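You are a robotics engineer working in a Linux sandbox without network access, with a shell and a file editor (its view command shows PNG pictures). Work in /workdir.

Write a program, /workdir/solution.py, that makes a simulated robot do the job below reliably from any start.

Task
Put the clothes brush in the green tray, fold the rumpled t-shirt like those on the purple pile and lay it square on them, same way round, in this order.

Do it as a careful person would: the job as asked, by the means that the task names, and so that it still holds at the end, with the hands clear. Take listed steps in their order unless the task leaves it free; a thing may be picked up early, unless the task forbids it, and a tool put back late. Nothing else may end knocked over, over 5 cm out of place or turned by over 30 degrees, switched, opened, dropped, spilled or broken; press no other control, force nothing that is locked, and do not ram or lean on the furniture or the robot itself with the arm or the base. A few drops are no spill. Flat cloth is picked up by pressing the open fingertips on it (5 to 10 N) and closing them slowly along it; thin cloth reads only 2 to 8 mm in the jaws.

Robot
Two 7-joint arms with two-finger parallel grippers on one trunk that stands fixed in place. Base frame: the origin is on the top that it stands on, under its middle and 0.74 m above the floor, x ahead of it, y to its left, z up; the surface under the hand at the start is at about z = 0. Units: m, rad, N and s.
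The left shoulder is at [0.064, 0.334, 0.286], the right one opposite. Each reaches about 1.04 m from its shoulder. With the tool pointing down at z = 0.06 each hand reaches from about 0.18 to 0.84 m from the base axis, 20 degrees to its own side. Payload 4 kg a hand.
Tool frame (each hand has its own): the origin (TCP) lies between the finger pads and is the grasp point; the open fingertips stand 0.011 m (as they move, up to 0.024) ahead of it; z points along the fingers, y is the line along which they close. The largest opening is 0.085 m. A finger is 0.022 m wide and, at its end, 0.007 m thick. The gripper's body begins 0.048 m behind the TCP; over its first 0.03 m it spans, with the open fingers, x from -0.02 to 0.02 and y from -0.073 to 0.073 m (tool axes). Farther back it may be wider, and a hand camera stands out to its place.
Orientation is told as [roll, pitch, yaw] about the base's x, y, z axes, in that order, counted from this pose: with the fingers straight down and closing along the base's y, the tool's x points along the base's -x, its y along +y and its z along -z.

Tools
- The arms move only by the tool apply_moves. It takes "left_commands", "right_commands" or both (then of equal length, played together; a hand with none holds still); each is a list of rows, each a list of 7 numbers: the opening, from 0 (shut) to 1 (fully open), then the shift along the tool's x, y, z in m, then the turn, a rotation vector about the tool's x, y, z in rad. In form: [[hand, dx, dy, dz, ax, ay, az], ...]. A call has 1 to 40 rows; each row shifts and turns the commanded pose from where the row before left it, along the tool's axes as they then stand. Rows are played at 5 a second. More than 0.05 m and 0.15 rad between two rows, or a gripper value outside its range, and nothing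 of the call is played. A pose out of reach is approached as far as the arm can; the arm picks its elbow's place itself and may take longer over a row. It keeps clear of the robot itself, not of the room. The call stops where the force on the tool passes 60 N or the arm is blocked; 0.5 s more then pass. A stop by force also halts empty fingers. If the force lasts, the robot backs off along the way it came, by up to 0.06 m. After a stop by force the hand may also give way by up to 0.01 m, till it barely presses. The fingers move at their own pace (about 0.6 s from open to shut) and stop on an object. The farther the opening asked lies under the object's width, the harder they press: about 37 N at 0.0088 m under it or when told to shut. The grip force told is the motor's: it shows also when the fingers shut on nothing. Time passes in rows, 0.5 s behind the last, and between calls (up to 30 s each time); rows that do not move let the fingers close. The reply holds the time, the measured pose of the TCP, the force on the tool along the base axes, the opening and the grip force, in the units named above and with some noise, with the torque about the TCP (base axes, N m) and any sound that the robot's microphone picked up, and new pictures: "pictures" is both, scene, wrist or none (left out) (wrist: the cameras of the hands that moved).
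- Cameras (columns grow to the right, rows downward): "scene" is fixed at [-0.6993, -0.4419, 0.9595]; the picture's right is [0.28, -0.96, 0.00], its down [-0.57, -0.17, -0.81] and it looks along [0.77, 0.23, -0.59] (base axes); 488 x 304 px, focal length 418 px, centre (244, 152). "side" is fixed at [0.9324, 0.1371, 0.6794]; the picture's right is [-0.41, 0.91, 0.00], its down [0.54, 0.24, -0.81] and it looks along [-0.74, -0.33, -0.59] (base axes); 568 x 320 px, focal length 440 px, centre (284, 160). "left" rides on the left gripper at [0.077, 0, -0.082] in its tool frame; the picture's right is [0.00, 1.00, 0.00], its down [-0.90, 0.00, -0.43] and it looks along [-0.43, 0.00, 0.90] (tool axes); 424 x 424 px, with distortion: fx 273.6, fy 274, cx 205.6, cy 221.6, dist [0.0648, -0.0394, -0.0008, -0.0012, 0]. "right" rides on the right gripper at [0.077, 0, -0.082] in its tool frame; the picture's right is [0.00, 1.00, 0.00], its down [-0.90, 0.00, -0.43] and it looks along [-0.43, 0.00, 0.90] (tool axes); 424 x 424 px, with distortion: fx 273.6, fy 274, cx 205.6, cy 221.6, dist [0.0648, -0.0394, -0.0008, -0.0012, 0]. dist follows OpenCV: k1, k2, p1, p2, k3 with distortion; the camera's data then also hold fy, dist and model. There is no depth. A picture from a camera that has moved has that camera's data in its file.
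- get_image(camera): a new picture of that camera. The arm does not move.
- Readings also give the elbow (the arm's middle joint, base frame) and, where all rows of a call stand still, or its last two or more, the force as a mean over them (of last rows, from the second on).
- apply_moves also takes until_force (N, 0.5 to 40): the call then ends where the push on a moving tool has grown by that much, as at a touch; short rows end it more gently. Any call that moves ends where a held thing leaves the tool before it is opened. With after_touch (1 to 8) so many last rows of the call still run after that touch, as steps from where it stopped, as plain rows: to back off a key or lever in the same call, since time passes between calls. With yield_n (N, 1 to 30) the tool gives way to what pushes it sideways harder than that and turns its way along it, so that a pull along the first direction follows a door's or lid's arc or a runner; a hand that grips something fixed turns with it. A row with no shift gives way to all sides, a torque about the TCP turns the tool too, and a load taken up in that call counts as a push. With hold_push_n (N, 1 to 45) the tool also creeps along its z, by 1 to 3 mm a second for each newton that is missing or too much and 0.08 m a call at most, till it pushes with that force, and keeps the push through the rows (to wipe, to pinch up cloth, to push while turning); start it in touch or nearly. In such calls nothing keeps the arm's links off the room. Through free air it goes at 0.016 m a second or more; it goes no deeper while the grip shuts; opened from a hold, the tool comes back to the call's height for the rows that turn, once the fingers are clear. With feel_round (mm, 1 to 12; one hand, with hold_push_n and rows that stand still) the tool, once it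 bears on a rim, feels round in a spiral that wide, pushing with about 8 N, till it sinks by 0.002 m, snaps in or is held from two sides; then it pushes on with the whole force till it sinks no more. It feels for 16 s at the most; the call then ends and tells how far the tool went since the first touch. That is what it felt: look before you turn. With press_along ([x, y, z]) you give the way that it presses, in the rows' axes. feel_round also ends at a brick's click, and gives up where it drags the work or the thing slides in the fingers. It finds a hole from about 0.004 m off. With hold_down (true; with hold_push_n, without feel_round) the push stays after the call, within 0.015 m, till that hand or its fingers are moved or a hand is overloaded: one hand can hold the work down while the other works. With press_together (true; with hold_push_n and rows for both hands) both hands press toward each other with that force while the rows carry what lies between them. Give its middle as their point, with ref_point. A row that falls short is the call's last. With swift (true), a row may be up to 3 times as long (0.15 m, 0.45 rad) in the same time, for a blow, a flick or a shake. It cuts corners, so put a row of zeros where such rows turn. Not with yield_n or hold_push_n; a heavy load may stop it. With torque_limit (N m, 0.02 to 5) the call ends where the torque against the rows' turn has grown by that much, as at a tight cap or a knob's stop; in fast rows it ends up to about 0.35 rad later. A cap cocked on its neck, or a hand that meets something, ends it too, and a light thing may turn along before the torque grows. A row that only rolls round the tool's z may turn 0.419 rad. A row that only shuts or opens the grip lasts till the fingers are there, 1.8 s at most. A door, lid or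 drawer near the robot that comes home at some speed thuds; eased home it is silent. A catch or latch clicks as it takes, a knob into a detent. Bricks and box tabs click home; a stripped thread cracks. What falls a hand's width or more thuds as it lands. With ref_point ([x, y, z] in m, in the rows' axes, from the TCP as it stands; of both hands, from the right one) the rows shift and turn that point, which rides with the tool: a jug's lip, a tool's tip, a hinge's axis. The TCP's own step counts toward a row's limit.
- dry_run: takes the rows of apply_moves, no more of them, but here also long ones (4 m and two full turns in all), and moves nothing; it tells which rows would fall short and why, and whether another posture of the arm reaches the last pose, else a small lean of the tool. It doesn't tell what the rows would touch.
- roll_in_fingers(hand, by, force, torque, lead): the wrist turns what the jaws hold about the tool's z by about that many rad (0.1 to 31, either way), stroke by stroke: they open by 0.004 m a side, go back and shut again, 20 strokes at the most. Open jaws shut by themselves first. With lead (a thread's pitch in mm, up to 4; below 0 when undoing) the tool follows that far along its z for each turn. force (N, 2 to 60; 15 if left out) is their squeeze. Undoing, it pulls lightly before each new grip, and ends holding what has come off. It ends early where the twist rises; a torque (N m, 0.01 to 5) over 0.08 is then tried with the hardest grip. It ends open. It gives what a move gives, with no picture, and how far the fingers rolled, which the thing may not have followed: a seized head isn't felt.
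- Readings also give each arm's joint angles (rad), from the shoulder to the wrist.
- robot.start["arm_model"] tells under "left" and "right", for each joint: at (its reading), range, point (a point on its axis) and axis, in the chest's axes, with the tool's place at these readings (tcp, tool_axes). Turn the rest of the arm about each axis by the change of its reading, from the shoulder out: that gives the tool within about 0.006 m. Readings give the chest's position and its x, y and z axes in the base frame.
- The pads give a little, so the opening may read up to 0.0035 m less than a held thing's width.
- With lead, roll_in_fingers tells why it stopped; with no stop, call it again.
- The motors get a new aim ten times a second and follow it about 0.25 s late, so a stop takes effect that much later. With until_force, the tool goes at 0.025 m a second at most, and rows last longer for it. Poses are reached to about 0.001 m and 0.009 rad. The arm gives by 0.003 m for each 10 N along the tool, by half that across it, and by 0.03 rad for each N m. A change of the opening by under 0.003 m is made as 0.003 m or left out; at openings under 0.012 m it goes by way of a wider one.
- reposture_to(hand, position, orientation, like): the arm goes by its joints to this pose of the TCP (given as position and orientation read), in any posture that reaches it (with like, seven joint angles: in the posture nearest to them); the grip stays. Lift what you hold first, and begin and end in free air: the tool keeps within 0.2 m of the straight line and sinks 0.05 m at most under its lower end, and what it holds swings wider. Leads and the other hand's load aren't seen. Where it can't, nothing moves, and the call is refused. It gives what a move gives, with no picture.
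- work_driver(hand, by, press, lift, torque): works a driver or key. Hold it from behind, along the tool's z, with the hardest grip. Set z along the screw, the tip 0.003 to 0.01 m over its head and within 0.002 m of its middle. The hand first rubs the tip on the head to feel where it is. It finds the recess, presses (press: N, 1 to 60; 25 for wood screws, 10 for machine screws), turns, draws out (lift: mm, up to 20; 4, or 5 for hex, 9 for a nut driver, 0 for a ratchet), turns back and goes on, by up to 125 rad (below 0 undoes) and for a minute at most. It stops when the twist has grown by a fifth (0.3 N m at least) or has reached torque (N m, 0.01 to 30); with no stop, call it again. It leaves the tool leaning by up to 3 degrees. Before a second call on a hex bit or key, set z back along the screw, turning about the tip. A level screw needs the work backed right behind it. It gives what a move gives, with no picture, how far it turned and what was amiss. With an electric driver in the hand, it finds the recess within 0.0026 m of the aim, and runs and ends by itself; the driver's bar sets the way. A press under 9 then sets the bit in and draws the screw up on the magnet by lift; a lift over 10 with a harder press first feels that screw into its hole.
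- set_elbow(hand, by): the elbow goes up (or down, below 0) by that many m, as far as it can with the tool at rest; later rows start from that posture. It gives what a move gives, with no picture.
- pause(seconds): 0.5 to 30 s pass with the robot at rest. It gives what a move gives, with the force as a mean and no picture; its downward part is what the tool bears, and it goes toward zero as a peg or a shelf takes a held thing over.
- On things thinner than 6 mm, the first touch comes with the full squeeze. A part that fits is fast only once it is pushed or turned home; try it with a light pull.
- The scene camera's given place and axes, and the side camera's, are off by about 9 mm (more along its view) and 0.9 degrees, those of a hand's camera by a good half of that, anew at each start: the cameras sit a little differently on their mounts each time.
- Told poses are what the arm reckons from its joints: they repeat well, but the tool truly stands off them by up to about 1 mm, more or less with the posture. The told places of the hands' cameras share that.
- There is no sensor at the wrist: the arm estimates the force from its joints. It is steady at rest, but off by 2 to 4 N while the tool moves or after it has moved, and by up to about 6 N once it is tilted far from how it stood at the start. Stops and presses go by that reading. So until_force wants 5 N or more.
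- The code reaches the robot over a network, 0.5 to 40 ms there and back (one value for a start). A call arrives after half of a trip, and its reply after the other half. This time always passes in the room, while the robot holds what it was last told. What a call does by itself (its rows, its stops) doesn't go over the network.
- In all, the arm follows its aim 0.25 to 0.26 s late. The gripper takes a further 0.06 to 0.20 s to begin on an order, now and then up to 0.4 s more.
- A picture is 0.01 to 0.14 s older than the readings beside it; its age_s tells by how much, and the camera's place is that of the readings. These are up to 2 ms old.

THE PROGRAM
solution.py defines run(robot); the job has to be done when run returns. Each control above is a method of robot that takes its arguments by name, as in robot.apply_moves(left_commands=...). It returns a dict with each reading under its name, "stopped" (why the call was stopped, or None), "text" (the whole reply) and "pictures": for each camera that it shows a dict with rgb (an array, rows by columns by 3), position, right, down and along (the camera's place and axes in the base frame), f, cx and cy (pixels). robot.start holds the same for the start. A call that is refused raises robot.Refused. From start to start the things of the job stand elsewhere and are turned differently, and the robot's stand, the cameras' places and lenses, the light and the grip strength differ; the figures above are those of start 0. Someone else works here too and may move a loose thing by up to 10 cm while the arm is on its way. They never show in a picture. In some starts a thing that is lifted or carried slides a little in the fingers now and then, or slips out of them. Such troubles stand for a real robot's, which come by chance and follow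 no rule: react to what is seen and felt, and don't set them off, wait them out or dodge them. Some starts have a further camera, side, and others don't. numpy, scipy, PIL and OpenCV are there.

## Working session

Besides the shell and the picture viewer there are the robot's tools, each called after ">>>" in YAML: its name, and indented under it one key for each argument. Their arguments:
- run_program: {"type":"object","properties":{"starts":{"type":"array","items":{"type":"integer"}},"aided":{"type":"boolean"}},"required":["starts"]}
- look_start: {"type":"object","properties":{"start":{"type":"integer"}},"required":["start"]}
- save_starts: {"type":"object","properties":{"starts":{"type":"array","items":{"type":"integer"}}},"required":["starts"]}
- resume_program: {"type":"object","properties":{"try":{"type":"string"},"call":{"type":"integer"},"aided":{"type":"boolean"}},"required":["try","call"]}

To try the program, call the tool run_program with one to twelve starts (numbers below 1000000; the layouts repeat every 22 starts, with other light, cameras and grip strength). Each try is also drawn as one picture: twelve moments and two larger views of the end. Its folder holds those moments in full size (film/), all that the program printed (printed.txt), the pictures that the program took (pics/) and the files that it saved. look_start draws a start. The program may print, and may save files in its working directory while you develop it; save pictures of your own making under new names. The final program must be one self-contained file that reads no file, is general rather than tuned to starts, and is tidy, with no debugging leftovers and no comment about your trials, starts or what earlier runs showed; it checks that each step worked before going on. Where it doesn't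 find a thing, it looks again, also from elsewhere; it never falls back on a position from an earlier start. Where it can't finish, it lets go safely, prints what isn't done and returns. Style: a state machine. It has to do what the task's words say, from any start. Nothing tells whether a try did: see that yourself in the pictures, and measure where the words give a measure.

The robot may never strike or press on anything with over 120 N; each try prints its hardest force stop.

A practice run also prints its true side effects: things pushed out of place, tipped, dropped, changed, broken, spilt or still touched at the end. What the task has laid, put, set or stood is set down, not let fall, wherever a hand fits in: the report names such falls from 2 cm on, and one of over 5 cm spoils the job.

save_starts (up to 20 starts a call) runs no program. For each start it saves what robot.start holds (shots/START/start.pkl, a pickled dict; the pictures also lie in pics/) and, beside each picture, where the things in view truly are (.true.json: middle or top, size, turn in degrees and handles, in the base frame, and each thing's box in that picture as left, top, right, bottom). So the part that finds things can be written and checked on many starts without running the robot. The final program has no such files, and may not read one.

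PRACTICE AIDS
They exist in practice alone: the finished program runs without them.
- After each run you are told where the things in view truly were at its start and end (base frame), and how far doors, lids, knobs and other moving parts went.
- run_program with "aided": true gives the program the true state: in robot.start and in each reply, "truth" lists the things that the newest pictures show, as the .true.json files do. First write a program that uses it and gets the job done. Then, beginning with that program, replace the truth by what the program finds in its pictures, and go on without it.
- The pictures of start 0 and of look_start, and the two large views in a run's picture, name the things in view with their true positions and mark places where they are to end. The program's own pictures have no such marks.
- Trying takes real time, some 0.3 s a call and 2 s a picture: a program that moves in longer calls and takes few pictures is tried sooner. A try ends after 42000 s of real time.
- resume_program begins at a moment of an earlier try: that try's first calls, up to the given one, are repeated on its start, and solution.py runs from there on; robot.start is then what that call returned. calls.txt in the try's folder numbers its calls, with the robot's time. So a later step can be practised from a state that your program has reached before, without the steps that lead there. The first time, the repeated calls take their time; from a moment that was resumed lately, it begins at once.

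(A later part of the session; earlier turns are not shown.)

```bash
cd /workdir; cat dev/src/10_geometry.py dev/src/20_arms.py
```

```text
"""Put the clothes brush in the green tray, then fold the t-shirt and lay it on its pile.

Points and directions on the table are complex numbers, x + iy in the base frame.
The job itself is the state machine `Job` at the end of this file.
"""
from dataclasses import dataclass, replace

import cv2
import numpy as np
from scipy import ndimage, stats
from scipy.spatial.transform import Rotation, Slerp


class Setback(Exception):
    """A step did not work out; the job lets go, looks again and carries on."""


# ----------------------------------------------------------------------------- plane geometry

CELL = 0.004
CORNER = -0.5 - 1.1j
GRID = CORNER + CELL * (np.arange(400)[:, None] + 1j * np.arange(550))


def unit(z):
    return z / np.maximum(np.abs(z), 1e-9)


def dot(a, b):
    return (np.conj(a) * b).real


def cross(a, b):
    """Positive where b points to the left of a."""
    return (np.conj(a) * b).imag


def mirror(z, point, along):
    return point + along ** 2 * np.conj(z - point)


def off_segment(z, a, b):
    share = np.clip(dot(b - a, z - a) / np.maximum(np.abs(b - a) ** 2, 1e-9), 0, 1)
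    return np.abs(z - a - share * (b - a))


def ramp(value, good, bad):
    """A cost that is 0 up to `good` and passes 1 at `bad`."""
    return np.clip((value - good) / (bad - good), 0, None) ** 2


def xyz(z, height):
    return np.stack(np.broadcast_arrays(np.real(z), np.imag(z), height), -1)


def flat(position):
    return position[..., 0] + 1j * position[..., 1]


def cell(z):
    index = (np.asarray(z) - CORNER) / CELL + (0.5 + 0.5j)
    return (np.clip(index.real, 0, GRID.shape[0] - 1).astype(int),
            np.clip(index.imag, 0, GRID.shape[1] - 1).astype(int))


def at(field, z):
    return field[cell(z)]


def between_cells(field, z):
    index = (z - CORNER) / CELL
    return ndimage.map_coordinates(field, [index.real, index.imag], order=1, mode="nearest")


def outside(mask):
    """Signed distance to the mask's edge, negative within it."""
    def depth(region):
        steps = cv2.distanceTransform(region.astype(np.uint8), cv2.DIST_L2, cv2.DIST_MASK_PRECISE)
        return np.clip(steps - 0.5, 0, 500) * CELL
    return depth(~mask) - depth(mask)


def drawn(polygon):
    """The cells whose centres lie in the polygon."""
    index = (polygon - CORNER) / CELL
    low = np.maximum(np.floor([index.real.min(), index.imag.min()]), 0).astype(int)
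    high = np.maximum(np.ceil([index.real.max(), index.imag.max()]) + 1, 0).astype(int)
    window = slice(low[0], high[0]), slice(low[1], high[1])
    spokes = polygon[:, None, None] - GRID[window]
    mask = np.zeros(GRID.shape, bool)
    mask[window] = np.abs(np.angle(np.roll(spokes, -1, 0) * np.conj(spokes)).sum(0)) > np.pi
    return mask


def opened(mask, radius):
    return outside(outside(mask) < -radius) < radius


def closed(mask, radius):
    return ~opened(~mask, radius)


def area(mask):
    return mask.sum() * CELL ** 2


def patches(mask, least):
    """The connected parts of a mask that have at least this area, largest first."""
    labels, _ = ndimage.label(mask)
    sizes = np.bincount(labels.ravel())[1:] * CELL ** 2
    return [labels == k + 1 for k in np.argsort(-sizes) if sizes[k] >= least]


def border(mask):
    contours, _ = cv2.findContours(mask.astype(np.uint8), cv2.RETR_EXTERNAL, cv2.CHAIN_APPROX_NONE)
    contour = max(contours, key=len)[:, 0]
    return GRID[contour[:, 1], contour[:, 0]]


def hull(points):
    """The convex hull, anticlockwise."""
    return points[cv2.convexHull(np.float32(xyz(points, 0)[:, :2]), returnPoints=False)[:, 0]]


def spaced(polygon, count):
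    """So many points, evenly spread round a closed polygon."""
    ring = np.append(polygon, polygon[0])
    way = np.append(0, np.cumsum(np.abs(np.diff(ring))))
    return np.interp(np.arange(count) * way[-1] / count, way, ring)


@dataclass
class Box:
    """A rectangle on the table; `along` is the unit direction of its length."""
    centre: complex
    along: complex
    length: float
    width: float

    @classmethod
    def around(cls, mask):
        centre, size, degrees = cv2.minAreaRect(np.float32(xyz(GRID[mask], 0)[:, :2]))
        along = np.exp(1j * np.radians(degrees + (0 if size[0] > size[1] else 90)))
        return cls(complex(*centre), along, max(size) + CELL / 2, min(size) + CELL / 2)

    def corners(self, margin=0.0):
        ends, sides = np.array([1, 1, -1, -1]), np.array([-1j, 1j, 1j, -1j])
        return self.centre + self.along * (ends * (self.length / 2 + margin) + sides * (self.width / 2 + margin))

    def mask(self, margin=0.0):
        return drawn(self.corners(margin))


def minimise(cost, guesses, spread, keep=6, rounds=16, trials=48):
    """Refine the best guesses (rows of parameters) by a shrinking random search."""
    rng = np.random.default_rng(0)
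    best = guesses[np.argsort(cost(guesses))[:keep]]
    for scale in np.geomspace(1, 0.06, rounds):
        steps = rng.normal(size=(len(best), trials, len(spread))) * scale * np.asarray(spread)
        steps[:, 0] = 0
        tried = best[:, None] + steps
        costs = cost(tried.reshape(-1, len(spread))).reshape(len(best), trials)
        best = tried[np.arange(len(best)), costs.argmin(1)]
    costs = costs.min(1)
    return best[costs.argmin()], costs.min()


# ----------------------------------------------------------------------------- the arms

HANDS = ("left", "right")
OTHER = {"left": "right", "right": "left"}
SIDE = {"left": 1, "right": -1}
BASE = {"left": 0.06 + 0.33j, "right": 0.06 - 0.33j}
JOINT_SIGNS = {"left": np.array([-1, 1, 1, 1, 1, 1, 1]), "right": np.array([1, 1, -1, 1, -1, 1, -1])}
SHOULDER_HEIGHT, UPPER_ARM, FOREARM, WRIST_TO_TCP = 0.2857, 0.4208, 0.3143, 0.3095
FULL_OPENING, FINGER_WIDTH = 0.085, 0.022
CAMERA_IN_TOOL = np.array([0.077, 0, -0.082])
CAMERA_PITCH = 0.446
HALF_TURN = np.diag([-1.0, -1, 1])
POINTING_DOWN = np.diag([-1.0, 1, -1])
# Balls that cover the wrist, the gripper and its camera (tool frame), and the mast: x, y, z, radius.
HAND_BALLS = np.array([[0, 0, -0.24, 0.048], [0, 0, -0.17, 0.045], [-0.01, 0, -0.11, 0.046],
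                       [0.055, 0.022, -0.155, 0.025], [0.055, -0.022, -0.155, 0.025], [0.08, 0, -0.095, 0.027],
                       [0, 0.04, -0.06, 0.03], [0, -0.04, -0.06, 0.03],
                       [0, 0.025, 0.005, 0.014], [0, -0.025, 0.005, 0.014]])
FINGER_BALLS = 2  # the last ones
MAST_BALLS = np.linspace([0, 0, 0.02, 0.052], [-0.15, 0, 0.9, 0.035], 14)


def turn_about(axis, angle):
    """Rotation matrices about x (0), y (1) or z (2)."""
    matrix = np.zeros(np.shape(angle) + (3, 3))
    i, j = (axis + 1) % 3, (axis + 2) % 3
    matrix[..., axis, axis] = 1
    matrix[..., i, i] = matrix[..., j, j] = np.cos(angle)
    matrix[..., j, i] = np.sin(angle)
    matrix[..., i, j] = -np.sin(angle)
    return matrix


def tool_axes(yaw, lean=0j):
    """Fingers down with the camera towards `yaw`, then tipped towards `lean` by its length."""
    towards = np.angle(lean)
    return (turn_about(2, towards) @ turn_about(1, -np.abs(lean)) @ turn_about(2, yaw - towards)
            @ HALF_TURN @ POINTING_DOWN)


def angles_between(axes, other_axes):
    return np.arccos(np.clip(((axes * other_axes).sum((-1, -2)) - 1) / 2, -1, 1))


def forward(hand, joints):
    """Elbow, wrist, TCP and tool axes at these joint angles."""
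    q = np.moveaxis(joints, -1, 0)
    axes = turn_about(2, q[0]) @ turn_about(1, q[1])
    elbow = xyz(BASE[hand], SHOULDER_HEIGHT) + UPPER_ARM * axes[..., 2]
    axes = axes @ turn_about(2, q[2]) @ turn_about(1, q[3])
    wrist = elbow + FOREARM * axes[..., 2]
    axes = axes @ turn_about(2, q[4]) @ turn_about(1, q[5]) @ turn_about(2, q[6]) @ HALF_TURN
    return elbow, wrist, wrist + WRIST_TO_TCP * axes[..., 2], axes


def posture(hand, position, axes):
    """Joint angles for a pose with the elbow up, and their strain: over 1 is out of reach."""
    wrist = position - WRIST_TO_TCP * axes[..., 2] - xyz(BASE[hand], SHOULDER_HEIGHT)
    reach = np.linalg.norm(wrist, axis=-1)
    swing = np.angle(flat(wrist))
    bend = np.arccos(np.clip((reach ** 2 - UPPER_ARM ** 2 - FOREARM ** 2) / (2 * UPPER_ARM * FOREARM), -1, 1))
    lift = (np.arctan2(np.abs(flat(wrist)), wrist[..., 2])
            - np.arctan2(FOREARM * np.sin(bend), UPPER_ARM + FOREARM * np.cos(bend)))
    rest = turn_about(1, -lift - bend) @ turn_about(2, -swing) @ axes @ HALF_TURN
    twist = np.arctan2(rest[..., 1, 2], rest[..., 0, 2])
    nod = np.arccos(np.clip(rest[..., 2, 2], -1, 1))
    roll = np.arctan2(rest[..., 2, 1], -rest[..., 2, 0])
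    strain = (ramp(reach, 0.70, 0.729) + ramp(reach, 0.29, 0.255) + ramp(np.abs(flat(wrist)), 0.1, 0.04)
              + ramp(np.abs(swing), 1.9, 2.6) + ramp(np.abs(twist), 1.0, 2.0) + ramp(nod, 1.78, 1.98)
              + ramp(nod, 0.45, 0.15) + ramp(np.abs(roll), 2.1, 2.8) + ramp(lift, -0.15, -0.6))
    return np.stack([swing, lift, 0 * swing, bend, twist, nod, roll], -1), strain


def lean_table():
    """The outward lean of the tool that an arm needs, by distance and height in centimetres."""
    distance, height, lean = np.meshgrid(np.arange(56) / 50, np.arange(41) / 50, np.linspace(-0.9, 1.5, 41),
                                         indexing="ij")
    _, strain = posture("left", xyz(BASE["left"] + distance, height), tool_axes(0.0, lean + 0j))
    best = lean[0, 0][(lean ** 2 + 2 * strain).argmin(-1)]
    return ndimage.gaussian_filter(best, 0.8, mode="nearest")


LEAN_TABLE = lean_table()


def easy_lean(hand, point, height):
    outward = point - BASE[hand]
    return unit(outward) * ndimage.map_coordinates(LEAN_TABLE, [np.abs(outward) * 50, height * 50], order=1,
                                                   mode="nearest")


def through(keys, steps):
    """Rows that run evenly from each key row to the next, in so many steps for each."""
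    keys = np.array(keys, float)
    return np.vstack([keys[:1]] + [np.linspace(a, b, n + 1)[1:] for a, b, n in zip(keys[:-1], keys[1:], steps)])


def body(hand, joints, slack=0.0):
    """Balls that cover an arm. `slack` allows for the elbow, whose place the arm picks itself."""
    elbow, wrist, tcp, axes = forward(hand, joints)
    shoulder = xyz(BASE[hand], SHOULDER_HEIGHT) + 0 * elbow
    play = slack * np.sin(joints[..., 3] / 2)
    links = [(shoulder * [1, 1, share], 0.05) for share in (0.1, 0.4, 0.7, 1)]
    links += [(shoulder + share * (elbow - shoulder), 0.052 + share * play) for share in (0.2, 0.4, 0.6, 0.8, 1)]
    links += [(wrist + share * (elbow - wrist), 0.05 + share * play) for share in (0.75, 0.5, 0.25, 0)]
    links += [(tcp + axes @ ball[:3], ball[3]) for ball in HAND_BALLS]
    return np.stack([np.concatenate([centre, (radius + 0 * play)[..., None]], -1) for centre, radius in links], -2)


def gap_between(balls, other_balls):
    a, b = np.float32(balls[..., :, None, :]), np.float32(other_balls[..., None, :, :])
    squares = sum((a[..., k] - b[..., k]) ** 2 for k in range(3))
    return (np.sqrt(squares) - a[..., 3] - b[..., 3]).min((-1, -2))


def parked(hand):
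    """A posture above the arm's own base, off to its side."""
    outward = np.exp(1j * SIDE[hand])
    return posture(hand, xyz(BASE[hand] + 0.3 * outward, 0.46), tool_axes(np.angle(outward), 0.35 * outward))[0]


RESTS = {hand: parked(hand) for hand in HANDS}


class Arms:
    """Plays paths of absolute poses, and keeps the arms off each other and off the site."""

    ELBOW_SLACK = 0.04

    def __init__(self, robot, site):
        self.robot, self.site, self.reply = robot, site, robot.start
        self.pose = {hand: self.measured(hand) for hand in HANDS}
        self.opening = {hand: self.width(hand) for hand in HANDS}
        self.chance = np.random.default_rng(0)

    def measured(self, hand):
        axes = Rotation.from_euler("xyz", self.reply[hand + "_orientation"]).as_matrix() @ POINTING_DOWN
        return np.array(self.reply[hand + "_position"]), axes

    def joints(self, hand):
        return np.array(self.reply[hand + "_joint angles"]) * JOINT_SIGNS[hand]

    def width(self, hand):
        return self.reply[hand + "_grip_width"]

    def holds(self, hand):
        """Whether the fingers were told to shut and have something between them."""
        return self.opening[hand] < 0.027 and self.width(hand) > self.opening[hand] + 0.001

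    def play(self, paths, opening=None, **options):
        """Follow {hand: (positions, axes)} with {hand: a width, or one for each row}; tell why it stopped."""
        count = len(next(iter(paths.values()))[0])
        for first in range(0, count, 40):
            commands = {}
            for hand, (positions, axes) in paths.items():
                widths = np.broadcast_to((opening or {}).get(hand, self.opening[hand]), count)
                rows = commands[hand + "_commands"] = []
                for k in range(first, min(first + 40, count)):
                    position, frame = self.pose[hand]
                    rows.append([min(float(widths[k]) / FULL_OPENING, 1.0),
                                 *(frame.T @ (positions[k] - position)).tolist(),
                                 *Rotation.from_matrix(frame.T @ axes[k]).as_rotvec().tolist()])
                    self.pose[hand], self.opening[hand] = (positions[k], axes[k]), widths[k]
            missed = self.send(commands, options)
            if self.reply["stopped"]:
                return self.reply["stopped"]
            if missed > 0.025:
                return "a pose was out of reach"
        return None

    def send(self, commands, options):
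        """Make one call, and return how far the hands ended from their aims."""
        try:
            self.reply = self.robot.apply_moves(**commands, **options)
        except self.robot.Refused as refusal:
            self.pose = {hand: self.measured(hand) for hand in HANDS}
            raise Setback(f"a move was refused ({refusal})") from refusal
        return self.note_misses()

    def note_misses(self):
        worst = 0.0
        for hand in HANDS:
            position, axes = self.measured(hand)
            missed = np.linalg.norm(position - self.pose[hand][0])
            if missed > 0.008 or angles_between(axes, self.pose[hand][1]) > 0.04 or self.reply["stopped"]:
                self.pose[hand] = position, axes
            worst = max(worst, missed)
        return worst

    def follow(self, paths, opening=None, **options):
        """Like play, but a stop is a setback."""
        stopped = self.play(paths, opening, **options)
        if stopped:
            raise Setback(stopped)

    def straight(self, shifts, step=0.04, rows=1):
        """Paths that shift the hands by {hand: vector} without turning them."""
        rows = int(max([rows] + [np.ceil(np.linalg.norm(shift) / step) for shift in shifts.values()]))
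        return {hand: (self.pose[hand][0] + np.arange(1, rows + 1)[:, None] / rows * np.asarray(shift),
                       [self.pose[hand][1]] * rows) for hand, shift in shifts.items()}

    def set_fingers(self, hands, width):
        self.follow(self.straight(dict.fromkeys(hands, np.zeros(3))), dict.fromkeys(hands, width))

    def evened(self, paths, step, turn):
        """Rows from where the hands are through {hand: (positions, axes)}, with at most this step and turn."""
        paths = {hand: [np.concatenate([[now], later]) for now, later in zip(self.pose[hand], path)]
                 for hand, path in paths.items()}
        effort = np.max([np.hypot(np.linalg.norm(np.diff(positions, axis=0), axis=1) / step,
                                  angles_between(axes[1:], axes[:-1]) / turn) for positions, axes in paths.values()], 0)
        effort = np.append(0, np.cumsum(effort + 1e-6))
        moments = np.linspace(0, effort[-1], int(np.ceil(effort[-1])) + 1)[1:]
        return {hand: (np.stack([np.interp(moments, effort, column) for column in positions.T], -1),
                       Slerp(effort, Rotation.from_matrix(axes))(moments).as_matrix())
                for hand, (positions, axes) in paths.items()}

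    def trace(self, paths, step=0.045, opening=None):
        """Run through {hand: (positions, axes)}. A row that falls a little short ends its call, but not the run."""
        swift = step > 0.045
        for _ in range(8):
            rows = self.evened(paths, step, 0.25 if swift else 0.135)
            stopped = self.play(rows, opening, swift=swift)
            if not stopped:
                return
            apart = sum(np.linalg.norm(positions - self.pose[hand][0], axis=1)
                        + 0.05 * angles_between(axes, self.pose[hand][1]) for hand, (positions, axes) in rows.items())
            done = apart.argmin() + 1
            if self.reply["stopped"] or apart.min() > 0.035 or done == len(apart):
                break
            paths = {hand: (positions[done:], axes[done:]) for hand, (positions, axes) in rows.items()}
        raise Setback(stopped)

    def rise(self, hands, height=0.16):
        """Take the hands straight up to this height."""
        shifts = {hand: [0, 0, height - self.pose[hand][0][2]] for hand in hands
                  if self.pose[hand][0][2] < height - 0.01}
        if shifts:
            self.play(self.straight(shifts))

    def travel(self, goals, opening=FULL_OPENING):
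        """Go through free air to {hand: (position, axes)}; a hand without a goal parks. Empty hands open."""
        ends = {hand: posture(hand, *goals[hand])[0] if hand in goals else RESTS[hand] for hand in HANDS}
        routes = []
        for first, second in OTHER.items():
            last = [(second, ends[second]), (first, ends[first])]
            routes += [last, [(first, RESTS[first])] + last, [(first, RESTS[first]), (second, RESTS[second])] + last]
        room, route = self.roomiest(routes)
        if room < 0:
            room, route = self.roomiest([[leg] + route for leg in self.ways_out() for route in routes[2::3]])
        if room < 0:
            raise Setback("there is no free way for the arms")
        for hand, joints in route:
            self.swing(hand, joints)
        exact = {hand: ([position], [axes]) for hand, (position, axes) in goals.items()}
        if exact:
            self.trace(exact, opening={hand: opening for hand in goals if not self.holds(hand)})

    def roomiest(self, routes):
        return max(((self.room_on_the_way(route), route) for route in map(self.round_the_site, routes)),
                   key=lambda entry: min(entry[0], 0.03) - 0.002 * len(entry[1]))

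    def ways_out(self):
        """First legs to try where an arm is hemmed in."""
        for hand in HANDS:
            joints = self.joints(hand) * [1, 1, 0, 1, 1, 1, 1]
            joints = joints + self.chance.normal(size=(600, 7)) * [0.6, 0.5, 0, 0.5, 0.4, 0.5, 0.4]
            again, strain = posture(hand, *forward(hand, joints)[2:])
            fit = (strain < 1) & (np.abs(again - joints).max(1) < 0.01) & (self.site.gap(body(hand, joints)) > 0.02)
            yield from ((hand, end) for end in [self.joints(hand), *joints[fit][:40]])

    def round_the_site(self, route):
        """The route with the arm drawn in for each leg that would otherwise sweep over something."""
        joints, legs = {hand: self.joints(hand) for hand in HANDS}, []
        for hand, end in route:
            gaps = self.site.gap(body(hand, np.linspace(joints[hand], end, 16)))
            if gaps.min() < min(gaps[0], gaps[-1], 0.02) - 0.005:
                legs += [(hand, np.append(swing, RESTS[hand][1:])) for swing in (joints[hand][0], end[0])]
            legs.append((hand, end))
            joints[hand] = end
        return legs

    def room_on_the_way(self, route):
        """The least room that the arms have if their joints move evenly, one arm at a time."""
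        joints, room = {hand: self.joints(hand) for hand in HANDS}, np.inf
        for hand, end in route:
            path, joints[hand] = np.linspace(joints[hand], end, 16), end
            balls = body(hand, path)
            gaps = np.min([gap_between(balls, body(OTHER[hand], joints[OTHER[hand]])), self.site.gap(balls),
                           forward(hand, path)[2][:, 2] - 0.07], 0)
            room = min(room, gaps[1:].min() - min(gaps[0] - 0.005, 0))
        return room

    def swing(self, hand, end):
        """Take one arm to a posture by its joints, in legs that are nearly straight."""
        start = self.joints(hand)
        if np.abs(end - start).max() < 0.05:
            return
        way = forward(hand, np.linspace(start, end, 9))[2]
        bow = np.linalg.norm(way - np.linspace(way[0], way[-1], 9), axis=1).max()
        for joints in np.linspace(start, end, int(np.sqrt(bow / 0.14)) + 2)[1:]:
            position, axes = forward(hand, joints)[2:]
            try:
                self.reply = self.robot.reposture_to(
                    hand=hand, position=position.tolist(), like=(joints * JOINT_SIGNS[hand]).tolist(),
                    orientation=Rotation.from_matrix(axes @ POINTING_DOWN.T).as_euler("xyz").tolist())
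            except self.robot.Refused:
                steps = int(np.abs(joints - self.joints(hand)).sum() / 0.1) + 2
                self.trace({hand: forward(hand, np.linspace(self.joints(hand), joints, steps)[1:])[2:]}, 0.06)
                continue
            self.pose[hand] = position, axes
            if self.note_misses() > 0.025 or self.reply["stopped"]:
                raise Setback(self.reply["stopped"] or "a posture was not reached")
```

```bash
cd /workdir; cat dev/src/40_shirt.py dev/src/45_paths.py
```

```text
# ----------------------------------------------------------------------------- the shirt

# The spread shirt in its own plane: x across, y from the hem to the collar.
HEM, ARMPIT, CUFF, SLEEVE = 0.157, 0.157 + 0.25j, 0.2 + 0.243j, 0.245 + 0.322j
NECK, THROAT = 0.055 + 0.425j, 0.408j
HALF_OUTLINE = np.array([HEM, ARMPIT, CUFF, SLEEVE, NECK])
OUTLINE = np.concatenate([HALF_OUTLINE, [THROAT], -np.conj(HALF_OUTLINE[::-1])])
OFF_SHIRT = outside(drawn(OUTLINE))
MIDDLE = 0.22j
EMBLEM, EMBLEM_MIDDLE, EMBLEM_ASIDE = Box(0.289j, 1j, 0.08, 0.125), 0.282j, 0.003
# Where the shirt is taken hold of: a point, and the way in from there. Foot and yoke are on a side fold's crease.
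HOLDS = {"hem": (HEM, unit(-1 + 1j)), "sleeve": (SLEEVE, unit(-1 - 0.22j)),
         "shoulder": (0.13 + 0.384j, unit(-0.51 - 0.86j)), "foot": (0.07 + 0.022j, 0), "yoke": (0.072 + 0.37j, 0)}
INSET = 0.024  # of a pinch, from the outline
STRIP_WIDTH = 0.162  # with both sides folded; it widens a little when it is lifted


def sided(own, side):
    return own if side > 0 else -np.conj(own)


def hold_point(name, side):
    point, inward = HOLDS[name]
    return sided(point + INSET * inward, side)


@dataclass
class Lie:
    """How the shirt lies: placed at `origin`, turned by `turn`, and flat but for one crease.

    What would be to the right of the line through `crease` along `ridge` is folded over to its left.
    The fields may be arrays, to try many lies at once.
    """
    origin: complex
    turn: complex
    crease: complex = -9j
    ridge: complex = 1

    def spread(self, own):
        return self.origin + self.turn * own

    def own(self, point):
        return (point - self.origin) / self.turn

    def depth(self, point):
        return cross(self.ridge, point - self.crease)

    def across(self, point):
        return mirror(point, self.crease, self.ridge)

    def place(self, own):
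        point = self.spread(own)
        return np.where(self.depth(point) < 0, self.across(point), point)

    def layers(self, point):
        """The signed distances of a point from the unfolded part and from the flap."""
        return at(OFF_SHIRT, self.own(point)), at(OFF_SHIRT, self.own(self.across(point)))

    def off(self, point):
        return np.maximum(np.minimum(*self.layers(point)), -self.depth(point))

    def falls_open(self, first, second):
        """Whether the shirt's body is rid of the crease when it hangs from these two of its own points."""
        if self.depth(self.spread(np.array([HEM, -HEM, ARMPIT + 0.1j, -np.conj(ARMPIT + 0.1j), THROAT]))).min() > -0.015:
            return True
        sides, line = np.sign(self.depth(self.spread(np.array([first, second])))), unit(second - first)
        down = self.turn * 1j * line * np.sign(cross(line, MIDDLE - first))
        return sides[0] != sides[1] or sides[0] * cross(self.ridge, down) < -0.4


def fit_lie(mask, creased):
    """The lie that best explains a silhouette, and its misfit in metres."""
    distance, contour = outside(mask), border(mask)
    edge, outline, middle = spaced(contour, 64), spaced(OUTLINE, 56), GRID[mask].mean()
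    rng = np.random.default_rng(0)

    def lies(params):
        x, y, angle, offset, slant = np.moveaxis(params[..., None], -2, 0)
        turn, ridge = np.exp(1j * angle), np.exp(1j * slant)
        return Lie(x + 1j * y - turn * MIDDLE, turn, middle - 1j * ridge * offset, ridge)

    def misfit(params):
        lie = lies(params)
        return (np.clip(at(distance, lie.place(outline)), 0, 0.04).mean(1)
                + np.minimum(np.abs(lie.off(edge)), 0.04).mean(1))

    creases = [(9.0, 0.0)]
    if creased:
        ring = flat(cv2.approxPolyDP(np.float32(xyz(hull(contour), 0)[:, :2]), 0.01, True)[:, 0])
        sides = np.roll(ring, -1) - ring
        creases = [(cross(unit(sides[k]), middle - ring[k]), np.angle(sides[k]))
                   for k in np.argsort(-np.abs(sides))[:7] if abs(sides[k]) > 0.07]
    fits = [minimise(misfit, rng.uniform(-1, 1, (4000, 5)) * [0.12, 0.12, np.pi, 0, 0]
                     + [middle.real, middle.imag, 0, *crease], [0.02, 0.02, 0.12, 0.006, 0.03]) for crease in creases]
    params, cost = min(fits, key=lambda fit: fit[1])
    return Lie(*(complex(value[0]) for value in vars(lies(params)).values())), cost


@dataclass
class Grip:
    """A place to pinch, and the direction for the jaws to close in."""
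    point: complex
    closing: complex
    height: float = 0.002  # of the fingertips
    doubt: float = 0.0  # the cost of its perhaps taking the wrong part


class Cloth:
    """The shirt as seen from above: its silhouette, what shows of its print, and the cells that were hidden."""

    def __init__(self, mask, emblem, hidden):
        self.mask, self.emblem, self.hidden, self.points = mask, emblem, hidden, GRID[mask]
        self.middle = self.points.mean()

    @staticmethod
    def extreme(points, outward):
        reach = dot(outward, points)
        foremost = (reach > reach.max() - 0.005) & (np.abs(points - points[reach.argmax()]) < 0.04)
        return points[foremost].mean() + 0.003 * outward

    def edge(self, near, outward, breadth=FINGER_WIDTH):
        """Where a line through a point leaves the cloth."""
        offsets = (self.points - near) / outward
        offsets = offsets[(np.abs(offsets.real) < 0.06) & (np.abs(offsets.imag) < breadth / 2)]
        if not len(offsets):
            raise Setback("an edge of the shirt was not found")
        return near + outward * (offsets.real.max() + CELL / 2)

    def tip_grip(self, tip, inset=0.014):
        inward = unit(self.points[np.abs(self.points - tip) < 0.05].mean() - tip)
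        return Grip(tip + inset * inward, 1j * inward)

    def tips(self):
        """The corners that stick out."""
        found = []
        for outward in np.exp(1j * np.arange(0, 2 * np.pi, 0.13)):
            tip = self.extreme(self.points, outward)
            bulk = np.mean(at(self.mask, tip + 0.04 * np.exp(1j * np.arange(0, 2 * np.pi, 0.1))))
            found.append((bulk, tip))
        tips = []
        for bulk, tip in sorted(found, key=lambda entry: entry[0]):
            if (bulk < 0.42 or len(tips) < 2) and at(self.mask, self.tip_grip(tip, 0.012).point) \
                    and all(abs(tip - other) > 0.05 for other in tips):
                tips.append(tip)
        return tips

    def hold_grip(self, lie, hold, partner):
        """The grip on a named part, or None if the part is missing or lies amid other cloth."""
        own, inward = (sided(value, hold[1]) for value in HOLDS[hold[0]])
        point = complex(lie.place(own))
        outward, closing = (unit(point - complex(lie.place(own + 0.005 * way)))
                            for way in (inward, 1j * unit(hold_point(*partner) - hold_point(*hold))))
        near = self.points[np.abs(self.points - point) < 0.06]
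        if len(near) < 40:
            return None
        if lie.depth(point) < 0.05:
            tip = self.extreme(near, lie.ridge * np.sign(dot(lie.ridge, point - self.middle)))
            return self.tip_grip(tip, 0.02) if abs(tip - point) < 0.042 and hold[0] != "shoulder" else None
        if hold[0] == "shoulder":
            near = near[np.abs(cross(outward, near - point)) < 0.012]
        tip = self.extreme(near, outward) if len(near) else np.inf
        if abs(tip - point) > (0.045 if hold[0] == "hem" else 0.035):
            return None
        if max(lie.layers(point - INSET * outward)) < 0.02:  # with both fingers well in, the upper part comes alone
            return None if hold[0] == "shoulder" else Grip(tip - 1.6 * INSET * outward, outward, doubt=3.0)
        return Grip(tip - INSET * outward, outward if hold[0] == "hem" else closing)  # a pleat along it rolls a hem

    def crease_grips(self, lie, side, last=False):
        """The grips for folding one side under. The `last` side makes up for the other being wide or narrow."""
        points = {}
        for name in ("foot", "yoke"):
            own = hold_point(name, side)
            if last:
                opposite = lie.own(self.edge(lie.spread(hold_point(name, -side)), -side * lie.turn))
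                own += 0.6 * side * np.clip(STRIP_WIDTH / 2 - abs(opposite.real), -0.016, 0.01)
            points[name] = lie.spread(own)
        points["foot"] = self.edge(points["foot"], -1j * lie.turn) + 1j * lie.turn * HOLDS["foot"][0].imag
        return {name: Grip(point, lie.turn) for name, point in points.items()}

    def squared(self, along):
        """A strip's box, with its axis near `along`, and how far its long edges bulge out of straight lines."""
        for _ in range(3):
            offsets = (self.points - self.middle) / along
            start, end = np.quantile(offsets.real, [0.002, 0.998])
            places = np.linspace(start + 0.02, end - 0.035, 16)
            lines, bulges = [], []
            for side in (1, -1):
                edge = side * np.array([(side * offsets.imag[np.abs(offsets.real - x) < 0.008]).max() for x in places])
                seen = ~at(self.hidden, self.middle + along * (places + 1j * (edge + side * 0.01)))
                seen |= seen.sum() < 5
                lines.append(np.polyval(stats.siegelslopes(edge[seen], places[seen]), places))
                bulges.append(seen * side * (edge - lines[-1]))
            slope, shift = np.polyfit(places, np.mean(lines, 0), 1)
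            box = Box(self.middle + along * ((start + end) / 2 * (1 + 1j * slope) + 1j * shift),
                      along * unit(1 + 1j * slope), end - start + CELL / 2, np.max(lines[0] - lines[1] + sum(bulges)))
            along = box.along
        return box, np.array(bulges)

    def neat_strip(self, along):
        """The box of the shirt, collar towards `along`, if both its sides are neatly folded; or else None."""
        box, bulges = self.squared(along)
        emblem = (GRID[self.emblem] - box.centre) / box.along
        straight = bulges.max() < 0.015 and bulges.min() > -0.03 and bulges[:, 7:].min() > -0.016
        sized = -0.019 < box.width - STRIP_WIDTH < 0.02 and abs(box.length - NECK.imag) < 0.025
        centred = len(emblem) > 30 and abs(emblem.imag.mean() - EMBLEM_ASIDE) < 0.011
        return box if straight and sized and centred else None

    def trunk_lie(self, pivot, near, turn=0j, side=0):
        """The lie that puts an own point near a place and fits the body's edges, or those of one side of it."""
        trunk = spaced(OUTLINE, 100)
        trunk = trunk[(np.abs(trunk.real) < HEM + 0.001) & (side * trunk.real > -0.055)]
        centre, turn, _ = fit_outline(trunk - pivot, self.mask, self.hidden, near, 0.03, turn)
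        return Lie(centre - turn * pivot, turn)

    def is_flat(self, lie, side):
        """Whether one side of the body and its middle lie flat; the sleeve may be tucked in."""
        off, across = lie.off(GRID), side * lie.own(GRID).real
        missing = (outside(self.mask | self.hidden) > 0.004) & (off < -0.01) & (across > -0.055) & (across < 0.125)
        return area(missing) < 2e-4 and area(self.mask & (off > 0.03) & (across > -0.055)) < 3e-4

    def ready_side(self, side):
        """The lie of the shirt if it is face up and this side can be folded, or else None."""
        if area(self.emblem) < 8e-4:
            return None
        emblem = GRID[self.emblem].mean()
        lie = self.trunk_lie(EMBLEM_MIDDLE, emblem, side=side)
        pleated = np.ptp(lie.own(GRID[self.emblem]).real) < 0.88 * EMBLEM.width
        in_place = abs(lie.own(emblem) - EMBLEM_MIDDLE) < 0.026
        return lie if in_place and not pleated and self.is_flat(lie, side) else None

    def is_folded(self, lie, side):
        """Whether this side is folded at its crease, and the other side's sleeve lies out."""
        sleeve = lie.spread(-side * 0.176 + 1j * np.linspace(0.25, 0.34, 10))
        beyond = self.mask & (side * lie.own(GRID).real > STRIP_WIDTH / 2 + 0.017)
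        return area(beyond) < 3e-4 and at(self.mask | self.hidden, sleeve).any()

    def face(self, lie):
        """1 if the unfolded part lies with its print up, -1 if down, 0 if that can't be told."""
        printed = GRID[self.emblem]
        near_emblem = EMBLEM.mask(0.025)
        up, down = (at(near_emblem, lie.own(points)).sum() * CELL ** 2 for points in (printed, lie.across(printed)))
        if max(up, down) > 4e-4:
            return 1 if up > down else -1
        own = GRID[EMBLEM.mask()]
        bare = np.maximum(*lie.layers(lie.place(own))) > 0.015
        if bare.mean() < 0.3:
            return 0
        return -1 if np.median(lie.depth(lie.spread(own[bare]))) > 0 else 1


# ----------------------------------------------------------------------------- paths for pinching and carrying

TIP = 0.021  # the nearly shut fingertips stand so far ahead of the TCP
HINGE = 0.017  # hanging cloth bends so far beyond the middle of the pinch
ON_CLOTH, HOVER = 0.002, 0.11  # heights of the fingertips
SWEEP = 0.03  # the opened fingers stroke so far on, to flatten the pleat that they held
UNFIT = 50.0
# The twists, and the tilts (splay + i pitch), from which the poses of a path are chosen.
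NEAT_POSES = np.array([0, np.pi]), np.add.outer(np.arange(-8, 9) * 0.13, 1j * np.arange(-4, 5) * 0.2).ravel()
LOOSE_POSES = np.arange(20) * np.pi / 10, np.concatenate(
    [[0]] + [size * np.exp(2j * np.pi * np.arange(count) / count) for size, count in ((0.2, 6), (0.42, 8), (0.66, 8))])


@dataclass
class Plan:
    """Each hand's positions and axes: above its pinch, at it, and so on to the release, the sweep and above that."""
    cost: float = UNFIT
    paths: dict = None
    lands: np.ndarray = None  # points where the cloth will lie
    lay: int = None  # which of the possible lays it is

    def part(self, rows):
        return {hand: (positions[rows], axes[rows]) for hand, (positions, axes) in self.paths.items()}

    def widened(self, by):
        """The same plan with the hands so much farther apart."""
        shift = xyz(unit(flat(self.paths["left"][0] - self.paths["right"][0])) * by / 2, 0)
        return replace(self, paths={hand: (positions + SIDE[hand] * shift, axes)
                                    for hand, (positions, axes) in self.paths.items()})


def cheapest(plans):
    return min([Plan(), *plans], key=lambda plan: plan.cost)


class Ways:
    """The poses that a hand may have at each row of a track, and the best path through them.

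    A row has the fingertips' x, y and z, and the angle along which the jaws should close. The tool may
    twist about the vertical, splay about the line of closing, and pitch about the pinched ridge.
    In `neat` work it only pitches, as the other two turns would wring the cloth.
    """

    def __init__(self, site, hand, track, neat):
        twist, tilt = (values.ravel() for values in np.meshgrid(*(NEAT_POSES if neat else LOOSE_POSES)))
        yaw = track[:, 3:] + np.pi / 2 + twist
        tilt = tilt + (not neat) * easy_lean(hand, flat(track), track[:, 2] + TIP)[:, None] / np.exp(1j * yaw)
        skewed = np.abs(tilt[1].imag) > 0.15
        tilt[1] = tilt[1].real  # both fingertips have to meet the table
        splay = tilt.real
        self.axes = turn_about(2, yaw) @ turn_about(0, tilt.imag) @ tool_axes(0.0, splay + 0j)
        self.positions = track[:, None, :3] - TIP / 2 * self.axes[..., 2]
        self.positions[..., 2] += (TIP * np.cos(splay) + FINGER_WIDTH * np.abs(np.sin(splay))) / 2
        self.positions -= neat * xyz(HINGE * np.sin(tilt.imag) * 1j * np.exp(1j * yaw), 0)
        self.positions[[0, -1]] -= xyz(HOVER * flat(self.axes[[0, -1], ..., 2]), 0)  # it comes and goes lengthwise
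        joints, strain = posture(hand, self.positions, self.axes)
        self.balls = np.float32(body(hand, joints, Arms.ELBOW_SLACK))
        gap = site.gap(self.balls)
        weight = np.full((len(track), 1), 1.5 / len(track))
        weight[[1, -3]] = [[1], [0.5]]
        self.cost = (weight * (np.sin(twist) ** 2 + 0.7 * strain + 0.5 * np.abs(tilt) ** 2)
                     + 0.3 * ramp(gap, 0.02, 0.003) + UNFIT * ((strain > 1.3) | (gap < 0)))
        self.cost[1] += 1.5 * splay[1] ** 2 + UNFIT * (np.abs(splay[1]) > 0.95) + neat * UNFIT * skewed
        joints = np.float32(joints)
        squares = (joints ** 2).sum(-1)
        moves = squares[:-1, :, None] + squares[1:, None] - 2 * joints[:-1] @ joints[1:].transpose(0, 2, 1)
        wringing = (np.abs(np.angle(np.exp(1j * (twist[:, None] - twist))))
                    + (1 if neat else 0.2) * np.abs(splay[:-1, :, None] - splay[1:, None]))
        wringing[[0, -1]] *= 0.1
        self.moves = np.float32(0.25 * moves + UNFIT * (moves > 3) + (20 if neat else 0.8) * wringing)
        self.choose(0 * self.cost)

    def choose(self, extra):
        """Find the cheapest path, with these further costs of the poses."""
        total, came = self.cost[0] + extra[0], []
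        for moves, cost in zip(self.moves, (self.cost + extra)[1:]):
            totals = np.float32(total[:, None]) + moves
            came.append(totals.argmin(0))
            total = totals.min(0) + cost
        picks = [total.argmin()]
        for origins in came[::-1]:
            picks.insert(0, origins[picks[0]])
        self.picks = np.arange(len(picks)), np.array(picks)
        self.total = total.min() - extra[self.picks].sum()


def make_plan(site, tracks, neat, cost=0.0, sweep=SWEEP):
    """Paths along {hand: track}, from pinch to release, that keep the arms clear of everything."""
    ways, heading = {}, unit(sum(flat(track[-1] - track[-2]) for track in tracks.values()))
    for hand, track in tracks.items():
        swept, above = track[-1] + [*xyz(sweep * heading, 0.004), 0], np.array([0, 0, HOVER, 0])
        ways[hand] = Ways(site, hand, np.vstack([track[0] + above, track, swept, swept + above]), neat)
        if ways[hand].total >= UNFIT:
            return Plan()

    def arm(hand):
        if hand in ways:
            return ways[hand].balls[ways[hand].picks]
        return body(hand, RESTS[hand], Arms.ELBOW_SLACK)[None]

    def nearness(gap):
        return 0.15 * ramp(gap, 0.04, 0.015) + 2 * ramp(gap, 0.018, 0.008)

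    for care in (0.1, 0.4, 1.0):
        for hand, way in ways.items():
            gap = gap_between(way.balls, arm(OTHER[hand])[:, None])
            extra = nearness(gap)
            extra[[0, -1]] += 0.3 * ramp(gap[[0, -1]], 0.09, 0.03)
            way.choose(care * extra)
    gap = gap_between(arm("left"), arm("right"))
    cost += sum(way.total for way in ways.values()) + nearness(gap).sum() + UNFIT * (gap.min() < 0.008)
    return Plan(cost, {hand: (way.positions[way.picks], way.axes[way.picks]) for hand, way in ways.items()})
```

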